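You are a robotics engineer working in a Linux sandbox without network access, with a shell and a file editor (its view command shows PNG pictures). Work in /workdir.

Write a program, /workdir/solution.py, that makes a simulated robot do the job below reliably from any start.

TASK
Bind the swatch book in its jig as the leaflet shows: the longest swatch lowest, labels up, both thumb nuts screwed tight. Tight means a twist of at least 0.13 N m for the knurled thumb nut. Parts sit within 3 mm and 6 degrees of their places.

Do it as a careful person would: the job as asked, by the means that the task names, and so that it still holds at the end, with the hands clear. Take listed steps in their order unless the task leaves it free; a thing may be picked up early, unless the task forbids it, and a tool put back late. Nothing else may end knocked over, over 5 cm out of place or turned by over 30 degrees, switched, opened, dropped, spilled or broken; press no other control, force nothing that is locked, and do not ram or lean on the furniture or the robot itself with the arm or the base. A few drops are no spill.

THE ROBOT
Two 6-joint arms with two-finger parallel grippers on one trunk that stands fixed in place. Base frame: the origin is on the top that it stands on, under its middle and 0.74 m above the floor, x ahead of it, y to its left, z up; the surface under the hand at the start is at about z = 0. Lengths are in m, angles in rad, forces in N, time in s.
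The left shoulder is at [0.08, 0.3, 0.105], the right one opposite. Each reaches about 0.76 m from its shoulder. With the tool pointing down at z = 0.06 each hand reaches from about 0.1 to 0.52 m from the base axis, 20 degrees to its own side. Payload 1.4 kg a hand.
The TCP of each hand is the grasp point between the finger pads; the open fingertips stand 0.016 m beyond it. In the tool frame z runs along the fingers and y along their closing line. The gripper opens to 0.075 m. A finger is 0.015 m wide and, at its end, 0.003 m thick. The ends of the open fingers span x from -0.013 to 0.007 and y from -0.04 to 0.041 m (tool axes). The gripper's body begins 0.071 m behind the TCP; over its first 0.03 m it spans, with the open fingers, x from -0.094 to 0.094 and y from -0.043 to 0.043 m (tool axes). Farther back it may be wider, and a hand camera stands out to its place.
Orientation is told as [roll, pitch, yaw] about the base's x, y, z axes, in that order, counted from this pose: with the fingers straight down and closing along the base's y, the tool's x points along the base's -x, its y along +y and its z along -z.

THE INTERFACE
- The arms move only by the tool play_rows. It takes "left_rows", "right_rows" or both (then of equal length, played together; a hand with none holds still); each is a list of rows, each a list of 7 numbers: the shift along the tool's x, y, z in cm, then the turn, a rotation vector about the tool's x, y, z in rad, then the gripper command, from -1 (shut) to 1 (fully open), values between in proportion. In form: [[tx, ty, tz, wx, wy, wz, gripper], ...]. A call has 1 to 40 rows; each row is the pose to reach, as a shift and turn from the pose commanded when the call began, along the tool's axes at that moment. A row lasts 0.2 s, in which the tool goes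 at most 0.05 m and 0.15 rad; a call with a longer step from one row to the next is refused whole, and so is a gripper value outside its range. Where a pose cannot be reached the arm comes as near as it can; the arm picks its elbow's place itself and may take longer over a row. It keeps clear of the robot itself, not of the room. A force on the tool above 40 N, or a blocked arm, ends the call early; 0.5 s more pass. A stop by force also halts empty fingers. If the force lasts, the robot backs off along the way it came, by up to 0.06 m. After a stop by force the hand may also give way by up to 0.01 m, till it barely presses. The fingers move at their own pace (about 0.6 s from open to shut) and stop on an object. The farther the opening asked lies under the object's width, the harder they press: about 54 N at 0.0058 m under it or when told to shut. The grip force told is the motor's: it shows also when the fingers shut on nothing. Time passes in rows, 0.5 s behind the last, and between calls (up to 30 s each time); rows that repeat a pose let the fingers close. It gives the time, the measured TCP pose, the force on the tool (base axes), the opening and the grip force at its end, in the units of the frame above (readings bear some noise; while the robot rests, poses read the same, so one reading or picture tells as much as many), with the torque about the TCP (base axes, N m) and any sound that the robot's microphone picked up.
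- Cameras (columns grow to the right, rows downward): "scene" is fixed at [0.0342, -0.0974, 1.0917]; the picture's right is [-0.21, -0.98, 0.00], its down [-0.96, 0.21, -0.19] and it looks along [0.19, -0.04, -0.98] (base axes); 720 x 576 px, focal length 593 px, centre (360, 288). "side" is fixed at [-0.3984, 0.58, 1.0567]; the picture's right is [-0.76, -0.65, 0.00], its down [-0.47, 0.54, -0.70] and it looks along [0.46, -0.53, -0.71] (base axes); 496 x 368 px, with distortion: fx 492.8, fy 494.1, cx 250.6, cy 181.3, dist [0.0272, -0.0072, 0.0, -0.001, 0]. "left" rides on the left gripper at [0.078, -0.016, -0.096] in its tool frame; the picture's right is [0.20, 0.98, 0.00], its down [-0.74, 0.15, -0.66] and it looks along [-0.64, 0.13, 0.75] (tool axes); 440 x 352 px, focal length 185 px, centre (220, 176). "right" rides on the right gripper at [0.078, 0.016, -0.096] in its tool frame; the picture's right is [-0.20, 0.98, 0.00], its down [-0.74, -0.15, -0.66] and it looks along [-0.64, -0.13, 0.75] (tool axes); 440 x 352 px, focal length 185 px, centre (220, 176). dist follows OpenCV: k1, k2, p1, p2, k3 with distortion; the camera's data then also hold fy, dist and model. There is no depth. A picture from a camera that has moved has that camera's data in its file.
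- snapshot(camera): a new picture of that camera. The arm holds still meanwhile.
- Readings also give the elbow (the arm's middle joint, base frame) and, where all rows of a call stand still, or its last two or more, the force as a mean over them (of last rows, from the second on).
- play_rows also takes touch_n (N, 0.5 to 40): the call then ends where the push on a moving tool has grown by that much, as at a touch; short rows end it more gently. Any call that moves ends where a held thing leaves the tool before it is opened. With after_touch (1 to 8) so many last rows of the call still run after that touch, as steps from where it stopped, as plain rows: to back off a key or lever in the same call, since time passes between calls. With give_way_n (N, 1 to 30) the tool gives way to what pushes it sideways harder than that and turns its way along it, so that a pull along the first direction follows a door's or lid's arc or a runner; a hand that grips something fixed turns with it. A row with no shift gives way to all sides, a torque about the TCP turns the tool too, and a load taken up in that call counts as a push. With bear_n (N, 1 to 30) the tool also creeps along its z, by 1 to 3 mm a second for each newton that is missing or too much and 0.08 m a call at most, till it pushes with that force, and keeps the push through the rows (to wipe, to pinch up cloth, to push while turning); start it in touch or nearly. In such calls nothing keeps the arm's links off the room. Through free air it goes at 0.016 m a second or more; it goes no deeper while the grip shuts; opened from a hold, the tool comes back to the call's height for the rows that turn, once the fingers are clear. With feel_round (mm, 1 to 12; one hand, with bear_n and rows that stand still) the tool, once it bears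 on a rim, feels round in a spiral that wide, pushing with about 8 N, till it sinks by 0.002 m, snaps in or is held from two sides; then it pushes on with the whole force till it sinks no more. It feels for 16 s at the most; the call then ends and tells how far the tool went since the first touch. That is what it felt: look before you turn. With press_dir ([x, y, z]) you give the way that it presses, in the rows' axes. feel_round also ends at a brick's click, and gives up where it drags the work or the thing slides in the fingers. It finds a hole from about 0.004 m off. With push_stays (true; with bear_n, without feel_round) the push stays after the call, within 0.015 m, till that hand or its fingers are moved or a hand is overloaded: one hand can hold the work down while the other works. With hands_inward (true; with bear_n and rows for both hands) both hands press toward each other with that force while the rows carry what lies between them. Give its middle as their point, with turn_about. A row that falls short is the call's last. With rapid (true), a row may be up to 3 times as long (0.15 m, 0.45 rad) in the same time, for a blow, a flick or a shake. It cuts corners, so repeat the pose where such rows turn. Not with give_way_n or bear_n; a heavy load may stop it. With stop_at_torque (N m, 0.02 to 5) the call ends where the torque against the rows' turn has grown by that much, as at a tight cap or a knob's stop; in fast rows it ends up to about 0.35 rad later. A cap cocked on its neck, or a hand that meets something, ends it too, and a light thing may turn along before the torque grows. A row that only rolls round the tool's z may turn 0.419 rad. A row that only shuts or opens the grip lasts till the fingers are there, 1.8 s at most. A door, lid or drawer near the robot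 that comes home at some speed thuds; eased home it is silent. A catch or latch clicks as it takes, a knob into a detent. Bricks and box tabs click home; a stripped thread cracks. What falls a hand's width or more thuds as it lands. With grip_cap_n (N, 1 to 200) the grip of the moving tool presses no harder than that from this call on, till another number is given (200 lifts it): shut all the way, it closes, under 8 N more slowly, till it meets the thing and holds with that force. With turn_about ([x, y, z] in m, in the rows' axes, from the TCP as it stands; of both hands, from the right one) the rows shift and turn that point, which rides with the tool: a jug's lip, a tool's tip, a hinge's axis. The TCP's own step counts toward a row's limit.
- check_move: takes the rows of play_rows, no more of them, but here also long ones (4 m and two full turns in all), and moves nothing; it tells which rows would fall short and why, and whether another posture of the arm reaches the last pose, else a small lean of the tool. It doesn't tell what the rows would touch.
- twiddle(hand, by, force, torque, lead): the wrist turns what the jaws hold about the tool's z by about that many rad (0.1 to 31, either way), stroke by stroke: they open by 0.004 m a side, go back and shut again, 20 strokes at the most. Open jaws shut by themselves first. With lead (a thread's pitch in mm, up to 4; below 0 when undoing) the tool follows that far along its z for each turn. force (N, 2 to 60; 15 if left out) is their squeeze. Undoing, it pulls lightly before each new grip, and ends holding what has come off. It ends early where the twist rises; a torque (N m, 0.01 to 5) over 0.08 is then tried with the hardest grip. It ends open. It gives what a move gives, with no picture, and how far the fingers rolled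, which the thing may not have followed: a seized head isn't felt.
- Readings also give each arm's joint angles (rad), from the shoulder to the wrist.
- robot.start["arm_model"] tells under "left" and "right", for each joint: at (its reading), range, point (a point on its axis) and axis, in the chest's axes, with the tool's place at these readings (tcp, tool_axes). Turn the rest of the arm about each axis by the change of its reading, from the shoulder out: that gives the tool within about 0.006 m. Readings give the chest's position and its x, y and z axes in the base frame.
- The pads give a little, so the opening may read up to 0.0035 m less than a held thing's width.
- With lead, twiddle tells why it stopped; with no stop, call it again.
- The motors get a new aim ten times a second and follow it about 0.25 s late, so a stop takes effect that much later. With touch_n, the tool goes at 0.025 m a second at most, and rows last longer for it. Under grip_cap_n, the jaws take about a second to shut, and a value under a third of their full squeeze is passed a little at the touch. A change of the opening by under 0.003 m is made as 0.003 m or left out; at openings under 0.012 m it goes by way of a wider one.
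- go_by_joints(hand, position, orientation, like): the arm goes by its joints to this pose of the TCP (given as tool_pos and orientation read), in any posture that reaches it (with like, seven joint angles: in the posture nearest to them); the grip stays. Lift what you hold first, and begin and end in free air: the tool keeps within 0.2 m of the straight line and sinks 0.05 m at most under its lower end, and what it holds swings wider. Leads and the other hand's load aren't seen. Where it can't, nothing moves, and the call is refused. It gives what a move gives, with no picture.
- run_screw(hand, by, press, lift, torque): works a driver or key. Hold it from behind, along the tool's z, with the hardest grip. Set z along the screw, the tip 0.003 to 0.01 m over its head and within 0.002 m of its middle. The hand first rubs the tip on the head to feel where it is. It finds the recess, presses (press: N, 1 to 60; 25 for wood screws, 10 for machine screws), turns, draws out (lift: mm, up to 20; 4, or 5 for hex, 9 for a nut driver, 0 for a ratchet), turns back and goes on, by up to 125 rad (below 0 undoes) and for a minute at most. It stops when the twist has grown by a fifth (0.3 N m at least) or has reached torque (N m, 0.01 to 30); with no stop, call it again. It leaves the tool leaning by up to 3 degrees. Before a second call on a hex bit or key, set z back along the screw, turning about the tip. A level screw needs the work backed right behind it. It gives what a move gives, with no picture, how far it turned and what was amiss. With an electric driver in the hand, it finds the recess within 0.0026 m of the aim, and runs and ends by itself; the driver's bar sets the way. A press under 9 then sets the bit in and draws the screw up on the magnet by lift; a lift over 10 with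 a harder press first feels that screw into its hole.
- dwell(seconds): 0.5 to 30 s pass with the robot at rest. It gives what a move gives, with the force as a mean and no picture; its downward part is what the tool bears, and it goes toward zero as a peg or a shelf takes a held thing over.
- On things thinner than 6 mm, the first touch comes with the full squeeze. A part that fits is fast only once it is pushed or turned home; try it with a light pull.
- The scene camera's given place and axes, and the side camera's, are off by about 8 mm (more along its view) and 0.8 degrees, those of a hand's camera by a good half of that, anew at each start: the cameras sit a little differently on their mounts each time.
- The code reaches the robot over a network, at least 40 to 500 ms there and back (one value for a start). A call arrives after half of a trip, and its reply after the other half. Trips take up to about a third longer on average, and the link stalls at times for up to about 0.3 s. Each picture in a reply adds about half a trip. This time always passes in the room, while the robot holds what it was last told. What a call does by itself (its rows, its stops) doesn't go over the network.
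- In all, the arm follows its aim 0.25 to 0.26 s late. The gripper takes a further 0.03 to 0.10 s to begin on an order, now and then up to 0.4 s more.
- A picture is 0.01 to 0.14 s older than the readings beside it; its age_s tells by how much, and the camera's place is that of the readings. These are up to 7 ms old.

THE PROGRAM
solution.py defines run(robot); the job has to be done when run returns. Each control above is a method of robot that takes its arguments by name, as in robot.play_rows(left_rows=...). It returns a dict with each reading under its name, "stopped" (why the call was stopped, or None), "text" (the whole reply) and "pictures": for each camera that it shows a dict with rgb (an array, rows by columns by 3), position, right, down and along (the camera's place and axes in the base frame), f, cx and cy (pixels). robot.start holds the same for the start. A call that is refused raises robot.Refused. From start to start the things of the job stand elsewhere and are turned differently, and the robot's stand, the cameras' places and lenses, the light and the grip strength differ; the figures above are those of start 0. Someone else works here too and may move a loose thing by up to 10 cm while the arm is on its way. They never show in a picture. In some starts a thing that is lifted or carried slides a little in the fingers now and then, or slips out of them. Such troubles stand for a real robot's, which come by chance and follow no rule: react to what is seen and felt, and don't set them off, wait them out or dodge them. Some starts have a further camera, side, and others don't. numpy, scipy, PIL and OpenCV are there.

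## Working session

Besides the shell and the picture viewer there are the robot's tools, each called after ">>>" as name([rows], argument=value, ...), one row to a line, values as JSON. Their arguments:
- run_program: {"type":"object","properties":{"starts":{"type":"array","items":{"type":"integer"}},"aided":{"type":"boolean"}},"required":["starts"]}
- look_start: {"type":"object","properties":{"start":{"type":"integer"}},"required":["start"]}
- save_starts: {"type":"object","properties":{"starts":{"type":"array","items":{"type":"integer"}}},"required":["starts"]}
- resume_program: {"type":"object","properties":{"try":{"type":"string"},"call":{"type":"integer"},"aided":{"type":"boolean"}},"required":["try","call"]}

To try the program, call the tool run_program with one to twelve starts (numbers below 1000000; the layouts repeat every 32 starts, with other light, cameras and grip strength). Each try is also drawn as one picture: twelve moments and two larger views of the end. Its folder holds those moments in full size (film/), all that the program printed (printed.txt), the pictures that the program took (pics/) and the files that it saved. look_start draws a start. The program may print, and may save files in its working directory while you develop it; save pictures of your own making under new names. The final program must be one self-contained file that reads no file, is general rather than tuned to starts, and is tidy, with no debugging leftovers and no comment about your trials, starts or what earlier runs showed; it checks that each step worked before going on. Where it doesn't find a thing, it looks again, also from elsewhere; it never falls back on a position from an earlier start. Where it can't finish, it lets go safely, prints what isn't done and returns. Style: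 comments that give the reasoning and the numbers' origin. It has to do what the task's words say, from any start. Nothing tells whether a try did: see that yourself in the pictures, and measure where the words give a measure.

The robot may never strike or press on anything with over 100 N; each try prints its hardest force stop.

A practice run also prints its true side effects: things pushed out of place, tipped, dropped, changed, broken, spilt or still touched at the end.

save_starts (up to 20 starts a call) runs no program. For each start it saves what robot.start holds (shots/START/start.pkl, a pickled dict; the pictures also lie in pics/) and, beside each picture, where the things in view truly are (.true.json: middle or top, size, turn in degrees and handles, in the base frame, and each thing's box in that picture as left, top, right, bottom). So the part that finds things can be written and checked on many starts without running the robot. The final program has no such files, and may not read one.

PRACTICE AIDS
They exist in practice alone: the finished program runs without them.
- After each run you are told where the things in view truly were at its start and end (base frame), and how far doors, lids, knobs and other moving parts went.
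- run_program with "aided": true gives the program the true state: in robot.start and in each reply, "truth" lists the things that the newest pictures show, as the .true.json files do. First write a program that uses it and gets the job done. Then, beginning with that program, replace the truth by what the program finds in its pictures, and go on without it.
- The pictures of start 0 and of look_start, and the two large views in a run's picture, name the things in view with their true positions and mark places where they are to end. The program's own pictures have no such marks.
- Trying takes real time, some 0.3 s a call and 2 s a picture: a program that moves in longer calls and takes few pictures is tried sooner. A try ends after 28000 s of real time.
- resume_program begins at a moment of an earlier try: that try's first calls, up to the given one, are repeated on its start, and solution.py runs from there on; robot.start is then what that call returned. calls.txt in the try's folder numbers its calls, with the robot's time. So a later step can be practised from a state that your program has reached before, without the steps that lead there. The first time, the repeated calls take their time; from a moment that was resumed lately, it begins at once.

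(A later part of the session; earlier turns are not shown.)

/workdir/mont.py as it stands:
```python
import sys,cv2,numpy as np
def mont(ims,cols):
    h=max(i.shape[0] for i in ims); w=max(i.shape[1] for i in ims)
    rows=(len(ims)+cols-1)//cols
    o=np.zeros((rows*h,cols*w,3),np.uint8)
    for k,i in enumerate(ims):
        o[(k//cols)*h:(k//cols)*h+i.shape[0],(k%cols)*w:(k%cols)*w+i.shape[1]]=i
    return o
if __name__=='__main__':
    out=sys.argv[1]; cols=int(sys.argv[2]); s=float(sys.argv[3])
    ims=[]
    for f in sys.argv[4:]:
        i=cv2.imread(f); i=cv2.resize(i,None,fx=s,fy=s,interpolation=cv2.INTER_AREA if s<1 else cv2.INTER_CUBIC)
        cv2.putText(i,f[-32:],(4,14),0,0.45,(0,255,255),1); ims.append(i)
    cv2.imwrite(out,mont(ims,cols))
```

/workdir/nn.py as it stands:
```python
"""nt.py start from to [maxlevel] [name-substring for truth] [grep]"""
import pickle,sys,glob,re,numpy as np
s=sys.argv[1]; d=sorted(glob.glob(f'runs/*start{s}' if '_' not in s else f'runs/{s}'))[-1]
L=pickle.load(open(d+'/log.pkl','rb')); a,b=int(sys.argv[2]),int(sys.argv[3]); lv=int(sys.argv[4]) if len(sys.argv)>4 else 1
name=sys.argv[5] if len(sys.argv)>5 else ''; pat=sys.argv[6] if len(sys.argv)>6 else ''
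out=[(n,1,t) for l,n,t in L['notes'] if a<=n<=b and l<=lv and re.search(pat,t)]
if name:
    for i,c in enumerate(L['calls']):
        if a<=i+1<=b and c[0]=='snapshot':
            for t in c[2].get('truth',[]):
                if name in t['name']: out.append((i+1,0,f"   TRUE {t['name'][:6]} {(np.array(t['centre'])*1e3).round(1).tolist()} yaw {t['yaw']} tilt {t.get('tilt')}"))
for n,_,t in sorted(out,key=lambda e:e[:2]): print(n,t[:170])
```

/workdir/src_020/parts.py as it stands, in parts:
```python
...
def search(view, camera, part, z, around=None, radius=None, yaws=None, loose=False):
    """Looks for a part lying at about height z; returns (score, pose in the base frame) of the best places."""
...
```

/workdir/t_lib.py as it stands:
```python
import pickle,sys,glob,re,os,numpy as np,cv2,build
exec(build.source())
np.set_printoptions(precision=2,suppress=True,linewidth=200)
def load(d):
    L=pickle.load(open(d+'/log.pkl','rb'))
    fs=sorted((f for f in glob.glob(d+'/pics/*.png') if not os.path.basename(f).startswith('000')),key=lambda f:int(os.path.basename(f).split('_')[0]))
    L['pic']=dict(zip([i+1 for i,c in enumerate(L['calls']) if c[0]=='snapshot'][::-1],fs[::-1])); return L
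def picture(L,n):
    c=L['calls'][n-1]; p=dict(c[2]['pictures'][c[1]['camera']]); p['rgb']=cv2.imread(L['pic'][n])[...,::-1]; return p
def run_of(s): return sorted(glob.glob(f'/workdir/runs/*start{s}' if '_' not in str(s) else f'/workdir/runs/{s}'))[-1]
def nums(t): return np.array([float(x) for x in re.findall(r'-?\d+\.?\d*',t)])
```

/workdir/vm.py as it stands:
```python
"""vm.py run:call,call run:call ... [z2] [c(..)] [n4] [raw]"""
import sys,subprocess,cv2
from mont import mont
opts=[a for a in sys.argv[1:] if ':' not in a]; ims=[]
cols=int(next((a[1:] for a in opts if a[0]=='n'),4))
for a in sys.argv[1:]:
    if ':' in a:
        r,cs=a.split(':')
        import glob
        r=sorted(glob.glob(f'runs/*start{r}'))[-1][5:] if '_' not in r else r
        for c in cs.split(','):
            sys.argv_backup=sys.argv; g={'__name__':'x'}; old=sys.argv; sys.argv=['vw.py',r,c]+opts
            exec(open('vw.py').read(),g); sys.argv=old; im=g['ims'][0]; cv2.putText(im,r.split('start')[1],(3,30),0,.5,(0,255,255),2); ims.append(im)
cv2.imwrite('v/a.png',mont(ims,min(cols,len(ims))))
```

```bash
cd /workdir; cat > t_twist.py <<'E'
from t_lib import *
for s in sys.argv[1:]:
    L=load(run_of(s)); C=L['calls']; print('==',s); last=None
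    for l,n,t in L['notes']:
        if t.startswith('  stroke'):
            v=nums(t)
            nxt=next((c[2]['truth'] for c in C[n:] if c[0]=='snapshot'),[])
            nuts=sorted((round(x['centre'][0]*1e3),round(x['centre'][2]*1e3),x['yaw']) for x in nxt if 'nut' in x['name'] and x['centre'][2]>0.05)
            side='left' if C[n-1][1].get('left_rows') else 'right'
            F=[np.round(C[k][2][side+'_ft_force']).astype(int).tolist() for k in (n-3,n-2,n-1)]
            if v[4]>25 or len(sys.argv)==2: print(n,side[0],v[:5],nuts,F)
E
python t_twist.py 79 82 84 85 83
```

```text
== 79
568 l [ 0.08  0.07  0.21 18.2  43.5 ] [(319, 59, 154.0)] [[-4, 3, -1], [7, -2, 2], [4, -4, 3]]
578 l [ 0.19  0.18  0.3  18.4  42.4 ] [(320, 59, 119.0)] [[-6, 3, -1], [6, -2, 4], [4, -3, 3]]
588 l [ 0.34  0.16  0.1  18.4  48.  ] [(319, 59, 115.0)] [[-5, 3, -1], [6, -2, 4], [5, -3, 2]]
598 l [ 0.37  0.18  0.12 18.6  49.1 ] [(319, 59, 113.0)] [[-5, 4, 0], [6, -4, 3], [4, -3, 3]]
608 l [ 0.34  0.23  0.13 18.6  45.1 ] [(319, 59, 111.0)] [[-6, 3, 1], [6, -1, 3], [3, -3, 3]]
617 l [ 0.41  0.31  0.23 18.9  50.7 ] [(320, 59, 109.0)] [[-4, 3, 0], [5, -2, 4], [4, -4, 3]]
626 l [ 0.49  0.33  0.24 18.9  51.4 ] [(320, 59, 108.0)] [[-6, 3, 0], [6, -2, 4], [4, -4, 3]]
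830 l [ 0.1   0.08  0.15 18.2  42.9 ] [(319, 59, 108.0), (364, 59, -130.0)] [[-6, 2, -2], [8, -2, 4], [5, -4, 5]]
840 l [ 0.33  0.15  0.11 18.4  43.5 ] [(320, 59, 108.0), (365, 59, -168.0)] [[-7, 2, -2], [7, -3, 4], [4, -4, 2]]
849 l [ 0.4   0.25  0.19 18.6  49.7 ] [(320, 59, 108.0), (365, 59, -172.0)] [[-7, 2, 0], [7, -2, 4], [4, -4, 2]]
859 l [ 0.43  0.27  0.27 18.9  51.3 ] [] [[-8, 3, -2], [9, -2, 4], [5, -4, 3]]
== 82
543 r [ 0.07  0.13  0.55 18.5  50.8 ] [(320, 59, 20.0)] [[-5, -2, 0], [6, 3, 3], [6, -2, 4]]
553 r [ 0.3   0.12  0.37 18.2  50.6 ] [(320, 59, 15.0)] [[-6, -2, 0], [7, 2, 4], [6, -1, 4]]
562 r [ 0.35  0.17  0.25 18.2  51.2 ] [(320, 59, 13.0)] [[-4, -2, 2], [5, 3, 4], [6, 0, 4]]
571 r [ 0.38  0.21  0.21 18.5  50.9 ] [(320, 59, 12.0)] [[-6, -1, 0], [6, 1, 3], [6, -1, 4]]
580 r [ 0.41  0.21  0.1  18.5  50.7 ] [(319, 59, 10.0)] [[-5, -1, 0], [6, 1, 5], [5, 0, 2]]
590 r [ 0.44  0.29  0.11 18.5  51.3 ] [(319, 59, 9.0)] [[-5, -2, 1], [6, 2, 4], [6, -1, 4]]
600 r [ 0.46  0.32  0.13 18.5  50.9 ] [(320, 59, 7.0)] [[-6, -1, 0], [6, 3, 4], [6, 0, 2]]
851 r [ 0.1   0.11  0.19 18.8  50.6 ] [(321, 59, 7.0), (366, 59, -42.0)] [[-5, -1, 0], [9, 1, 4], [6, 0, 4]]
860 r [ 0.39  0.56  0.47 18.8  51.3 ] [(320, 59, 7.0), (365, 59, -82.0)] [[-6, -2, 0], [8, 2, 4], [6, -1, 3]]
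870 r [ 0.28  0.6   0.53 18.8  51.8 ] [] [[-7, -2, 1], [8, 2, 5], [7, -2, 3]]
== 84
1091 r [ 0.14  0.13  0.46 18.3  46.6 ] [(320, 59, -104.0)] [[-6, -6, 0], [6, 6, 3], [8, 3, 2]]
1101 r [ 0.39  0.27  0.25 18.7  51.4 ] [(320, 59, -118.0)] [[-7, -7, 0], [7, 6, 3], [5, 3, 2]]
1113 r [ 0.39  0.31  0.3  18.7  50.3 ] [(320, 59, -120.0)] [[-7, -6, -1], [8, 6, 4], [6, 3, 2]]
1242 r [ 0.09  0.07  0.13 18.3  44.4 ] [(319, 59, -120.0), (364, 59, 104.0)] [[-8, -8, 0], [9, 7, 4], [8, 4, 3]]
1253 r [ 0.18  0.2   0.23 18.3  42.7 ] [(319, 59, -120.0), (364, 59, -5.0)] [[-8, -6, 0], [9, 6, 5], [6, 2, 3]]
1264 r [ 0.17  0.11  0.26 18.3  42.6 ] [(319, 59, -120.0), (364, 59, -7.0)] [[-9, -6, 1], [10, 6, 4], [7, 3, 2]]
1274 r [ 0.23  0.15  0.21 18.3  43.  ] [(320, 59, -120.0), (365, 59, -8.0)] [[-7, -6, 0], [10, 6, 4], [8, 2, 3]]
1284 r [ 0.21  0.15  0.07 18.3  46.9 ] [(320, 59, -120.0), (365, 59, -10.0)] [[-10, -6, 0], [10, 8, 5], [7, 4, 2]]
1296 r [ 0.26  0.21  0.15 18.7  48.6 ] [(320, 59, -120.0), (365, 59, -12.0)] [[-8, -6, 0], [10, 6, 4], [8, 2, 3]]
1307 r [ 0.26  0.22  0.21 18.7  49.1 ] [(321, 59, -120.0), (366, 59, -13.0)] [[-8, -7, -1], [10, 8, 4], [7, 3, 2]]
1316 r [ 0.32  0.27  0.19 18.7  48.9 ] [(320, 59, -120.0), (365, 59, -14.0)] [[-9, -7, 0], [10, 6, 4], [8, 3, 2]]
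1328 r [ 0.34  0.25  0.22 18.7  49.1 ] [(320, 59, -120.0), (365, 59, -16.0)] [[-7, -7, 0], [8, 5, 4], [8, 4, 2]]
1339 r [ 0.36  0.33  0.32 18.7  50.5 ] [] [[-9, -7, 0], [8, 6, 4], [8, 4, 3]]
== 85
524 r [ 0.16  0.11  0.26 19.   45.5 ] [(320, 59, 102.0)] [[-6, -1, 0], [7, 3, 5], [6, 0, 4]]
534 r [ 0.46  0.55  0.51 18.9  48.6 ] [(319, 59, 63.0)] [[-5, -1, -1], [6, 1, 4], [7, -1, 2]]
544 r [ 0.37  0.59  0.56 18.9  48.  ] [(320, 59, 61.0)] [[-6, -3, -1], [7, 1, 5], [7, 0, 5]]
662 r [ 0.14  0.09  0.13 18.9  46.1 ] [(320, 59, 61.0), (365, 59, -157.0)] [[-6, -2, 0], [8, 3, 3], [7, 0, 4]]
671 r [ 0.19  0.46  0.58 18.5  46.5 ] [(320, 59, 61.0), (365, 59, 158.0)] [[-6, -1, -1], [9, 1, 3], [7, -1, 4]]
681 r [ 0.21  0.36  0.5  18.5  43.  ] [] [[-6, -2, 0], [6, 2, 4], [7, -2, 4]]
== 83
503 l [ 0.08  0.1   0.08 18.9  47.2 ] [(319, 59, 129.0)] [[-6, 3, 1], [7, -2, 4], [3, -4, 2]]
513 l [ 0.15  0.33  0.17 18.7  46.9 ] [(319, 59, -3.0)] [[-5, 2, -1], [5, 0, 4], [5, -4, 3]]
524 l [ 0.55  0.41  0.23 18.7  49.9 ] [(320, 59, -6.0)] [[-7, 4, 0], [6, -2, 5], [6, -4, 3]]
536 l [ 0.63  0.46  0.32 18.9  51.  ] [(320, 59, -8.0)] [[-6, 3, 0], [7, -1, 3], [5, -4, 3]]
686 l [ 0.09  0.1   0.08 18.9  46.4 ] [(320, 59, -8.0), (365, 59, 62.0)] [[-6, 2, -1], [6, -1, 4], [3, -3, 3]]
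695 l [ 0.39  0.17  0.12 18.5  48.5 ] [(319, 59, -8.0), (364, 59, 6.0)] [[-6, 1, -1], [7, -3, 4], [3, -2, 3]]
704 l [ 0.39  0.22  0.18 18.7  45.3 ] [(320, 59, -8.0), (365, 59, 5.0)] [[-6, 2, 0], [7, -3, 5], [4, -3, 3]]
713 l [ 0.42  0.25  0.18 18.7  46.7 ] [] [[-7, 2, 0], [5, -2, 4], [4, -3, 4]]
```

```bash
cd /workdir; python - <<'E'
from t_lib import *
import collections
c=collections.Counter()
for d in glob.glob('runs/020_*'):
    L=load(d)
    for x in L['calls']:
        for line in x[2].get('text','').split('\n'):
            if re.search('sound|heard|crack|click|thud',line): c[line[:100]]+=1
print(c)
E
python nn.py 70 455 690 1 "knurled" "PICK|TROUB|scene|shut|short|find first" | grep -v "372.0, -68" | uniq -f1 | cut -c1-150; python vm.py 70:521,525,553,557,581,658 z3 "c(150,290,90,220)" n3
```

```text
Counter()
460    TRUE knurle [457.0, -210.0, 7.0] yaw -9.0 tilt 0
460   find first thumb nut score 0.85 0.84 agree 1.00 1.00 off [0.83 2.7 0.49 -0.04 -0.08 0.01]
462    TRUE knurle [457.0, -210.0, 7.0] yaw -9.0 tilt 0
462   find first thumb nut score 0.82 0.82 agree 1.00 1.00 off [-0.59 0.20 -0.45 -0.06 0.09 0.01]
464    TRUE knurle [457.0, -210.0, 7.0] yaw -9.0 tilt 0
464   find first thumb nut score 0.82 0.81 agree 1.00 1.00 off [0.04 0.47 -0.29 -0.02 0.04 0.00]
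466   down, short 0.46
467   shut 19.1 20.8
468    TRUE knurle [457.0, -210.0, 7.0] yaw -9.0 tilt 0
468   find first thumb nut score 0.82 0.80 agree 1.00 1.00 off [-0.68 0.34 -0.10 -0.04 0.20 -0.02]
472 TROUBLE the right arm was stopped: stopped in row 7 (right hand): the held thing left the tool; the commanded pose is now the measured one
484    TRUE knurle [427.0, -19.0, 10.0] yaw -76.0 tilt 90
498 scene first thumb nut 0.76 [420.3 -18.5 -0.00] 0.00 in sight 1.00
498 PICK first thumb nut left cost 0.30 G 0.00 -0.00 flip False
504    TRUE knurle [427.0, -19.0, 10.0] yaw -76.0 tilt 90
519   find first thumb nut score 0.82 0.82 agree 0.28 0.43 off [1.72 1.93 -5.5 0.01 0.00 0.00]
521    TRUE knurle [427.0, -19.0, 10.0] yaw -76.0 tilt 90
521   find first thumb nut score 0.82 0.74 agree 0.64 0.46 off [0.80 -1.14 0.17 -0.01 -0.01 -0.00]
523    TRUE knurle [427.0, -19.0, 10.0] yaw -76.0 tilt 90
523   find first thumb nut score 0.82 0.75 agree 0.65 0.31 off [-0.47 -1.14 0.38 -0.01 -0.00 -0.01]
525    TRUE knurle [427.0, -19.0, 10.0] yaw -76.0 tilt 90
525   find first thumb nut score 0.82 0.81 agree 0.44 0.51 off [-1.41 2.8 -0.21 0.00 0.00 0.01]
527    TRUE knurle [427.0, -19.0, 10.0] yaw -76.0 tilt 90
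527   find first thumb nut score 0.82 0.81 agree 0.46 0.52 off [0.58 0.87 -2.1 0.00 -0.00 0.00]
529   down, short 3.1
530   shut 22.0 21.7
531 TROUBLE the fingers missed the first thumb nut
531 PICK first thumb nut left cost 0.96 G 0.00 -0.00 flip True
537    TRUE knurle [427.0, -19.0, 10.0] yaw -76.0 tilt 90
553   find first thumb nut score 0.83 0.79 agree 0.20 0.34 off [-5.3 -7.9 -0.14 -0.00 0.01 -0.00]
555    TRUE knurle [427.0, -19.0, 10.0] yaw -76.0 tilt 90
555   find first thumb nut score 0.84 0.80 agree 0.32 0.36 off [-1.29 -1.20 -1.26 0.00 -0.00 -0.00]
557    TRUE knurle [427.0, -19.0, 10.0] yaw -76.0 tilt 90
557   find first thumb nut score 0.84 0.80 agree 0.45 0.33 off [-0.19 0.74 0.02 0.00 0.00 0.00]
560    TRUE knurle [427.0, -19.0, 10.0] yaw -76.0 tilt 90
560   find first thumb nut score 0.84 0.79 agree 0.48 0.45 off [-0.31 0.27 1.23 0.00 0.00 0.00]
561   down, short 0.89
562   shut 12.4 19.6
563 TROUBLE the fingers missed the first thumb nut
563 PICK first thumb nut left cost 1.23 G 0.00 -0.00 flip True
568    TRUE knurle [428.0, -16.0, 10.0] yaw -119.0 tilt 90
584   find first thumb nut score 0.82 0.53 agree 0.37 0.37 off [3.0 0.21 0.01 -0.00 -0.01 0.00]
584 TROUBLE the first thumb nut is not where it was
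587    TRUE knurle [428.0, -16.0, 10.0] yaw -119.0 tilt 90
601 scene first thumb nut 0.74 [251.5 219.3 56.1] 0.00 in sight 1.00
601 PICK first thumb nut left cost 0.13 G 0.00 -0.00 flip False
607    TRUE knurle [428.0, -16.0, 10.0] yaw -119.0 tilt 90
622   find first thumb nut score 0.75 0.64 agree 0.37 0.39 off [12.3 -5.6 -29.5 0.00 0.00 -0.00]
624    TRUE knurle [428.0, -16.0, 10.0] yaw -119.0 tilt 90
624   find first thumb nut score 0.75 0.74 agree 0.31 0.48 off [-1.28 -1.75 -0.16 -0.00 0.00 -0.00]
626    TRUE knurle [428.0, -16.0, 10.0] yaw -119.0 tilt 90
626   find first thumb nut score 0.74 0.70 agree 0.34 0.37 off [4.0 3.4 -3.5 0.01 0.01 0.03]
631    TRUE knurle [428.0, -16.0, 10.0] yaw -119.0 tilt 90
631   find first thumb nut score 0.76 0.75 agree 0.21 0.24 off [0.52 -4.3 -0.79 0.00 0.00 -0.00]
631 TROUBLE the first thumb nut is not where it was
636    TRUE knurle [428.0, -16.0, 10.0] yaw -119.0 tilt 90
649 scene first thumb nut 0.70 [421.0 -14.2 -0.00] 0.00 in sight 1.00
650    TRUE knurle [428.0, -16.0, 10.0] yaw -119.0 tilt 90
650 PICK first thumb nut right cost 3.2 G 0.00 -0.00 flip False spot [300.0 80.0 0.52]
656    TRUE knurle [428.0, -16.0, 10.0] yaw -119.0 tilt 90
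656   find first thumb nut score 0.83 0.81 agree 0.48 0.47 off [2.1 -1.76 -7.6 -0.07 0.02 0.01]
658    TRUE knurle [428.0, -16.0, 10.0] yaw -119.0 tilt 90
658   find first thumb nut score 0.83 0.78 agree 0.47 0.51 off [-0.06 -0.47 1.34 0.04 -0.09 -0.01]
660    TRUE knurle [428.0, -16.0, 10.0] yaw -119.0 tilt 90
660   find first thumb nut score 0.83 0.78 agree 0.34 0.40 off [-0.69 1.13 1.51 0.14 -0.09 -0.02]
662    TRUE knurle [428.0, -16.0, 10.0] yaw -119.0 tilt 90
662   find first thumb nut score 0.83 0.80 agree 0.48 0.46 off [0.29 0.36 0.61 0.03 -0.04 0.01]
664   down, short -1.84
665   shut 22.5 21.9
666 TROUBLE the fingers missed the first thumb nut
672    TRUE knurle [429.0, -15.0, 10.0] yaw -119.0 tilt 90
672 PICK first thumb nut right cost 3.3 G 0.00 -0.00 flip True spot [300.0 80.0 0.00]
678    TRUE knurle [429.0, -15.0, 10.0] yaw -119.0 tilt 90
678   find first thumb nut score 0.83 0.57 agree 0.53 0.45 off [-0.88 0.02 1.28 -0.05 -0.18 0.03]
680    TRUE knurle [429.0, -15.0, 10.0] yaw -119.0 tilt 90
680   find first thumb nut score 0.82 0.76 agree 0.41 0.57 off [-2.5 6.4 0.38 -0.06 0.00 0.02]
682    TRUE knurle [429.0, -15.0, 10.0] yaw -119.0 tilt 90
682   find first thumb nut score 0.82 0.76 agree 0.38 0.33 off [-0.24 -0.59 -0.11 -0.00 0.00 -0.00]
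683   down, short -1.42
684   shut 22.5 21.1
685 TROUBLE the fingers missed the first thumb nut
685 PICK first thumb nut left cost 4.2 G 0.00 -0.00 flip TrueTraceback (most recent call last):
  File "/workdir/vm.py", line 13, in <module>
    exec(open('vw.py').read(),g); sys.argv=old; im=g['ims'][0]; cv2.putText(im,r.split('start')[1],(3,30),0,.5,(0,255,255),2); ims.append(im)
    ~~~~^^^^^^^^^^^^^^^^^^^^^^^^
  File "<string>", line 10, in <module>
KeyError: 581
```

```bash
cd /workdir; python vm.py 70:460,464,519,523,527,553,557,560,584,656,660,662 z3 "c(160,290,70,200)" n4 raw; python - <<'E'
from t_lib import *
L=load(run_of(70)); print(L['calls'][470][2]['text']); print(L['calls'][470][2].keys())
E
```

```text
t: 774.4
left_tool_pos: [-0.2079, 0.5771, 0.1607]
left_orientation: [0.002, -0.218, 2.339]
left_ft_force: [0.6, -1.4, -0.5]
left_wrist_torque: [0.0, 0.02, 0.02]
left_opening: 0.0331
left_grasp_force: 0.2
left_joint angles: [-2.339, 0.436, 0.0, 1.133, 1.354, 1.573, 0.0]
left_elbow: [-0.031, 0.395, 0.344]
right_tool_pos: [0.4473, -0.1557, 0.1059]
right_orientation: [0.053, -0.042, -0.046]
right_ft_force: [1.1, -0.5, 0.1]
right_wrist_torque: [0.0, -0.02, 0.0]
right_opening: 0.0
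right_grasp_force: 0.1
right_joint angles: [0.305, 0.709, 0.0, 0.934, 1.442, 1.536, 0.351]
right_elbow: [0.243, -0.242, 0.3048]
right joints allow a turn about the tool's z of: [1.745, -2.443]
chest position: [0.0001, -0.0, 0.1048]
chest axes: [[1.0, 0.0, 0.0], [0.0, 1.0, 0.0], [0.0, 0.0, 1.0]]
stopped in row 7 (right hand): the held thing left the tool; the commanded pose is now the measured one
dict_keys(['stopped', 'text', 't', 'left_tool_pos', 'left_orientation', 'left_ft_force', 'left_wrist_torque', 'left_opening', 'left_grasp_force', 'left_joint angles', 'left_elbow', 'right_tool_pos', 'right_orientation', 'right_ft_force', 'right_wrist_torque', 'right_opening', 'right_grasp_force', 'right_joint angles', 'right_elbow', "right joints allow a turn about the tool's z of", 'chest position', 'chest axes', 'stopped in row 7 (right hand)', 'truth', 'pictures'])
```

View /workdir/v/a.png

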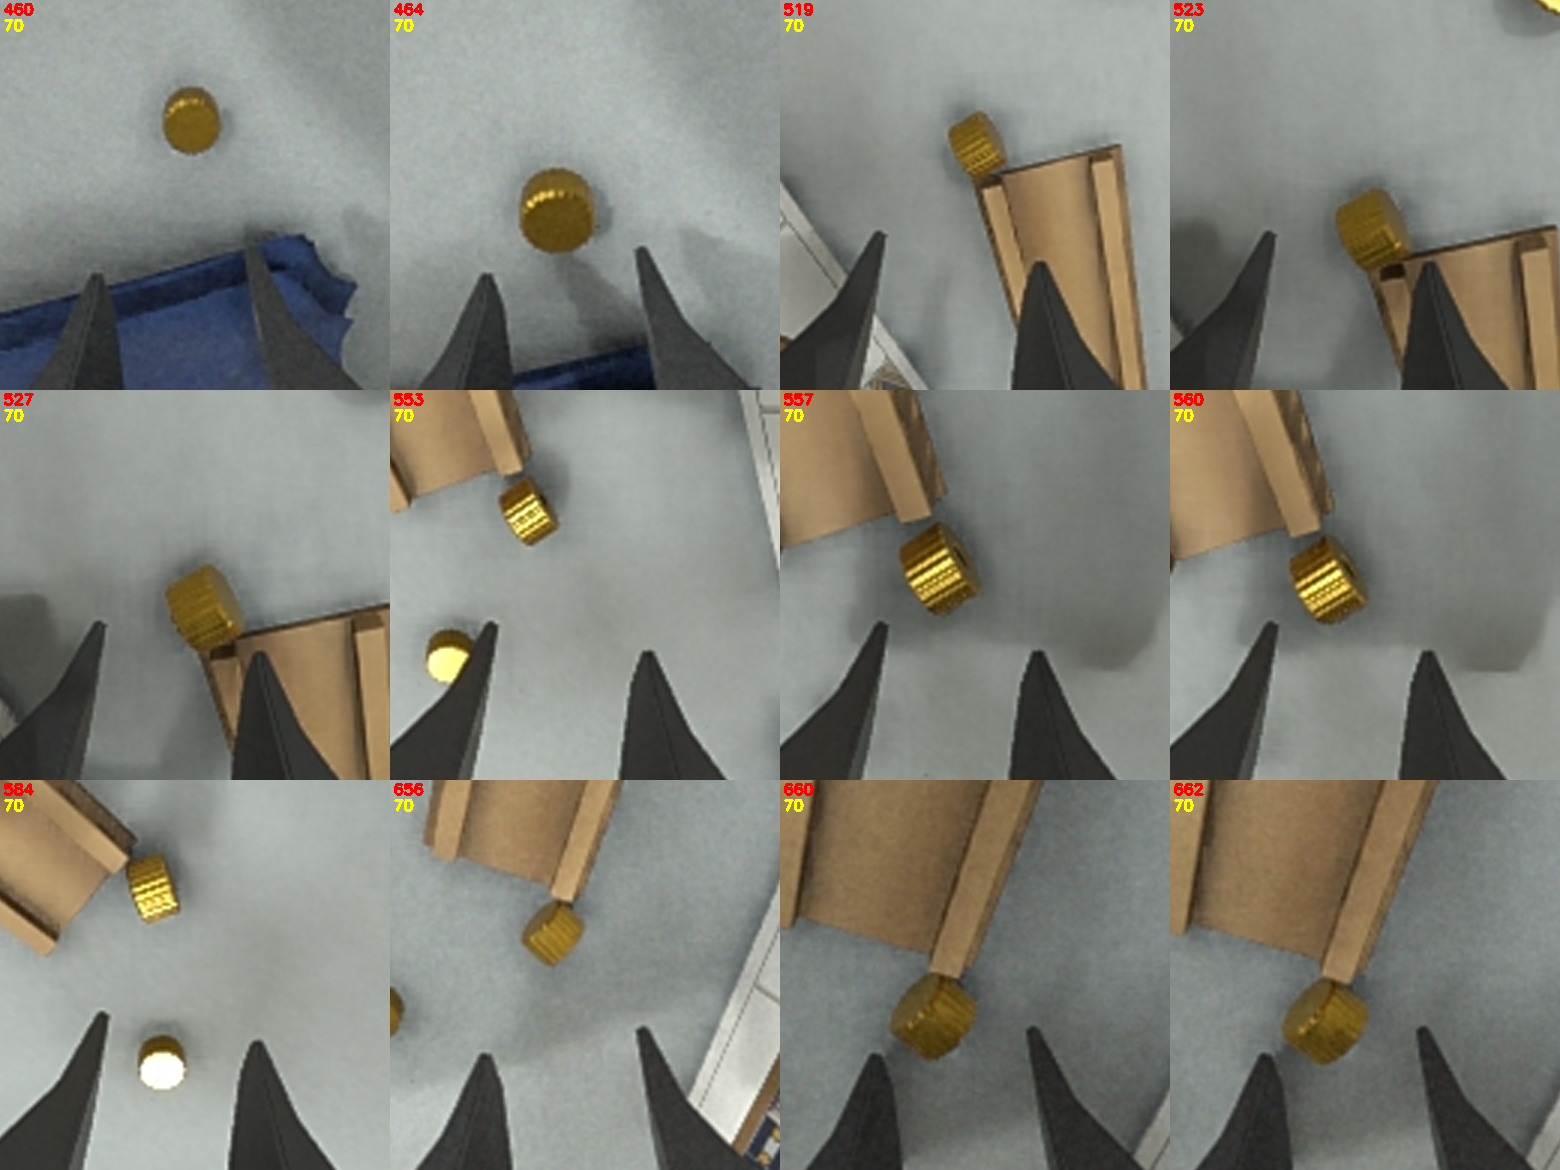

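```bash
cd /workdir; python nn.py 76 565 1000 1 "header" "PICK|TROUB|scene head|shut|short|find head|moved" | uniq -f1 | cut -c1-150 | head -90; grep -h "left the tool" runs/01[6-9]*/notes.txt runs/020*/notes.txt | grep -c TROUBLE
```

```text
9
```

```bash
cd /workdir; python nn.py 020_start76 565 1000 1 "header" "PICK|TROUB|scene head|shut|short|find head|moved" | uniq -f1 | cut -c1-150 | head -100
```

```text
565    TRUE header [404.0, -140.0, 14.0] yaw -84.0 tilt 0
565   find header card score 0.77 0.76 agree 0.90 0.90 off [0.24 -0.01 -1.53 -0.05 0.49 0.04]
566   down, short 0.51
567   shut 55.3 21.7
568    TRUE header [404.0, -140.0, 14.0] yaw -84.0 tilt 0
568   find header card score 0.70 0.66 agree 0.91 0.79 off [-0.28 0.08 -0.53 0.05 0.25 0.04]
572 TROUBLE the right arm was stopped: stopped in row 11 (right hand): the held thing left the tool; the commanded pose is now the measured one
578    TRUE header [354.0, -53.0, 16.0] yaw -90.0 tilt 32
578   find header card score 0.28 0.24 agree 0.77 0.62 off [2.2 -0.57 -4.2 1.38 5.0 1.07]
584    TRUE header [354.0, -53.0, 16.0] yaw -90.0 tilt 32
584 scene header card 0.46 [347.5 -35.4 8.0] 2.9 in sight 1.00
591    TRUE header [354.0, -53.0, 16.0] yaw -90.0 tilt 32
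591 scene header card 0.46 [346.7 -36.8 8.0] 3.0 in sight 1.00
598    TRUE header [354.0, -53.0, 16.0] yaw -90.0 tilt 32
598 scene header card 0.45 [347.6 -35.3 8.0] 2.9 in sight 1.00
598 PICK header card left cost 0.89 G 0.00 -0.00 flip False
608    TRUE header [354.0, -53.0, 16.0] yaw -90.0 tilt 32
615   find header card score 0.71 0.77 agree 0.35 0.78 off [-1.81 -12.9 7.8 53.4 8.1 17.8]
615 TROUBLE the left arm cannot take up the pose
615 PICK header card right cost 0.20 G 0.00 -0.00 flip False
624    TRUE header [354.0, -53.0, 16.0] yaw -90.0 tilt 32
631   find header card score 0.74 0.71 agree 0.75 0.77 off [-1.14 0.29 0.33 0.75 0.15 1.13]
633    TRUE header [354.0, -53.0, 16.0] yaw -90.0 tilt 32
633   find header card score 0.65 0.63 agree 0.92 0.92 off [0.28 -1.31 -2.6 1.14 -2.7 1.14]
635    TRUE header [354.0, -56.0, 11.0] yaw -90.0 tilt 20
635   find header card score 0.65 0.63 agree 0.33 0.41 off [-1.51 -4.3 -0.82 -1.06 1.34 6.8]
635   moved 306.1
646    TRUE header [354.0, -56.0, 11.0] yaw -90.0 tilt 20
646   find header card score 0.66 0.64 agree 0.89 0.85 off [0.94 -1.56 -2.2 -17.9 -1.25 -6.7]
646   moved 65.6
651    TRUE header [354.0, -56.0, 11.0] yaw -90.0 tilt 20
651   find header card score 0.66 0.64 agree 0.93 0.93 off [0.03 0.13 0.16 -0.56 0.28 0.16]
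653   down, short 11.4
653 TROUBLE the fingers meet something beside the header card
653 PICK header card right cost 1.06 G -2.1 -10.0 flip False
659    TRUE header [354.0, -54.0, 11.0] yaw -91.0 tilt 20
666   find header card score 0.77 0.73 agree 0.85 0.62 off [0.68 0.88 -1.39 2.6 -2.4 0.12]
668    TRUE header [354.0, -54.0, 11.0] yaw -91.0 tilt 20
668   find header card score 0.60 0.58 agree 0.77 0.80 off [-0.12 0.60 0.07 -0.08 -0.18 -0.50]
670    TRUE header [354.0, -54.0, 11.0] yaw -91.0 tilt 20
670   find header card score 0.62 0.59 agree 0.87 0.84 off [-0.40 1.65 -1.47 -0.18 2.2 -0.57]
670   moved 73.1
672   down, short 15.2
672 TROUBLE the fingers meet something beside the header card
672 PICK header card right cost 2.7 G -9.9 10.0 flip False
677    TRUE header [354.0, -54.0, 11.0] yaw -91.0 tilt 20
684   find header card score 0.73 0.71 agree 0.64 0.72 off [0.34 -0.68 1.80 0.09 -1.84 -0.03]
686    TRUE header [354.0, -54.0, 11.0] yaw -91.0 tilt 20
686   find header card score 0.66 0.63 agree 0.86 0.86 off [-0.45 -0.50 0.76 0.02 -1.54 -0.02]
688    TRUE header [354.0, -54.0, 11.0] yaw -91.0 tilt 20
688   find header card score 0.62 0.60 agree 0.92 0.92 off [-2.1 0.86 -1.44 0.29 -0.49 0.77]
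688   moved 85.0
697    TRUE header [354.0, -54.0, 11.0] yaw -91.0 tilt 20
697   find header card score 0.68 0.65 agree 0.96 0.96 off [0.54 -0.37 0.11 -0.81 -0.33 -0.27]
704    TRUE header [354.0, -54.0, 11.0] yaw -91.0 tilt 20
704   find header card score 0.65 0.63 agree 0.85 0.85 off [0.42 -0.18 0.20 0.11 -0.19 -0.02]
707    TRUE header [354.0, -54.0, 11.0] yaw -91.0 tilt 20
707   find header card score 0.62 0.61 agree 0.93 0.93 off [0.27 -0.10 -0.12 0.13 -0.08 0.05]
709   down, short 16.4
709 TROUBLE the fingers meet something beside the header card
709 PICK header card right cost 3.6 G 7.9 -20.0 flip False
715    TRUE header [354.0, -54.0, 11.0] yaw -91.0 tilt 20
722   find header card score 0.81 0.79 agree 0.71 0.51 off [-0.58 0.85 6.2 -1.66 4.0 -2.3]
722   moved 112.4
724    TRUE header [354.0, -54.0, 11.0] yaw -91.0 tilt 20
724   find header card score 0.66 0.61 agree 0.58 0.56 off [-1.25 0.37 0.81 -0.11 1.32 -0.95]
726    TRUE header [354.0, -54.0, 11.0] yaw -91.0 tilt 20
726   find header card score 0.62 0.60 agree 0.84 0.80 off [4.0 -1.25 -5.7 1.37 -2.8 2.0]
726   moved 149.8
734    TRUE header [354.0, -54.0, 11.0] yaw -91.0 tilt 20
734   find header card score 0.66 0.64 agree 0.86 0.85 off [0.11 -0.74 -0.71 -0.12 0.00 -0.41]
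736   down, short 13.5
736 TROUBLE the fingers meet something beside the header card
736 PICK header card left cost 4.7 G -6.0 -30.0 flip False
747    TRUE header [354.0, -54.0, 11.0] yaw -91.0 tilt 20
754   find header card score 0.79 0.74 agree 0.79 0.71 off [0.55 -0.53 0.21 1.26 -2.2 0.63]
756    TRUE header [354.0, -54.0, 11.0] yaw -91.0 tilt 20
756   find header card score 0.67 0.63 agree 0.70 0.70 off [0.61 -0.15 0.74 1.05 -0.82 0.33]
758    TRUE header [354.0, -54.0, 11.0] yaw -91.0 tilt 20
758   find header card score 0.61 0.45 agree 0.77 0.72 off [-0.66 -0.46 1.41 -0.39 3.5 -0.84]
758 TROUBLE the header card is not where it was
763    TRUE header [354.0, -54.0, 11.0] yaw -91.0 tilt 20
763   find header card score 0.25 0.22 agree 0.68 0.29 off [3.4 0.83 -3.9 -1.03 0.20 0.13]
767    TRUE header [354.0, -54.0, 11.0] yaw -91.0 tilt 20
767 scene header card 0.47 [343.5 -48.5 8.0] -0.03 in sight 1.00
774    TRUE header [354.0, -54.0, 11.0] yaw -91.0 tilt 20
774 scene header card 0.47 [343.6 -48.5 8.0] -0.03 in sight 1.00
781    TRUE header [354.0, -54.0, 11.0] yaw -91.0 tilt 20
781 scene header card 0.45 [343.5 -48.7 8.0] -0.03 in sight 1.00
781 PICK header card left cost 3.8 G -14.1 -10.0 flip False
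791    TRUE header [354.0, -54.0, 11.0] yaw -91.0 tilt 20
798   find header card score 0.79 0.77 agree 0.60 0.63 off [1.07 -3.3 -1.68 17.0 -1.56 2.7]
798   moved 38.9
798 TROUBLE the left arm cannot take up the pose
798 PICK header card right cost 6.4 G -9.9 10.0 flip False
807    TRUE header [354.0, -54.0, 11.0] yaw -91.0 tilt 20
812   find header card score 0.70 0.69 agree 0.52 0.52 off [0.77 -0.46 -1.63 0.37 -2.1 0.90]
814    TRUE header [354.0, -54.0, 11.0] yaw -91.0 tilt 20
814   find header card score 0.64 0.62 agree 0.83 0.86 off [0.42 -1.07 -2.3 0.56 -3.3 0.47]
816    TRUE header [354.0, -54.0, 11.0] yaw -91.0 tilt 20
```

```bash
cd /workdir; python vm.py 020_start76:578,615,631,633,635,651,670,707 z1.5 n3; grep -h -B0 "left the tool" runs/01[6-9]*/notes.txt runs/020*/notes.txt | wc -l; for f in runs/01[6-9]* runs/020*; do grep -E "PICK|TROUBLE.*left the tool" $f/notes.txt | grep -B1 "left the tool" | grep PICK | cut -c1-40 | sed "s/^/${f##*\/} /"; done
```

```text
17
019_start65 0 705 PICK second thumb nut right cost 0
019_start74 0 230 PICK blue swatch left cost 0.16 G 
019_start74 0 300 PICK green swatch left cost 0.07 G
019_start74 0 934 PICK first thumb nut right cost 3.
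020_start70 0 454 PICK first thumb nut right cost 3.
020_start71 0 64 PICK black swatch left cost 0.00 G 
020_start76 0 558 PICK header card right cost 0.00 G
020_start77 0 11 PICK back board left cost 0.44 G -4
020_start84 0 659 PICK first thumb nut right cost 0.
```

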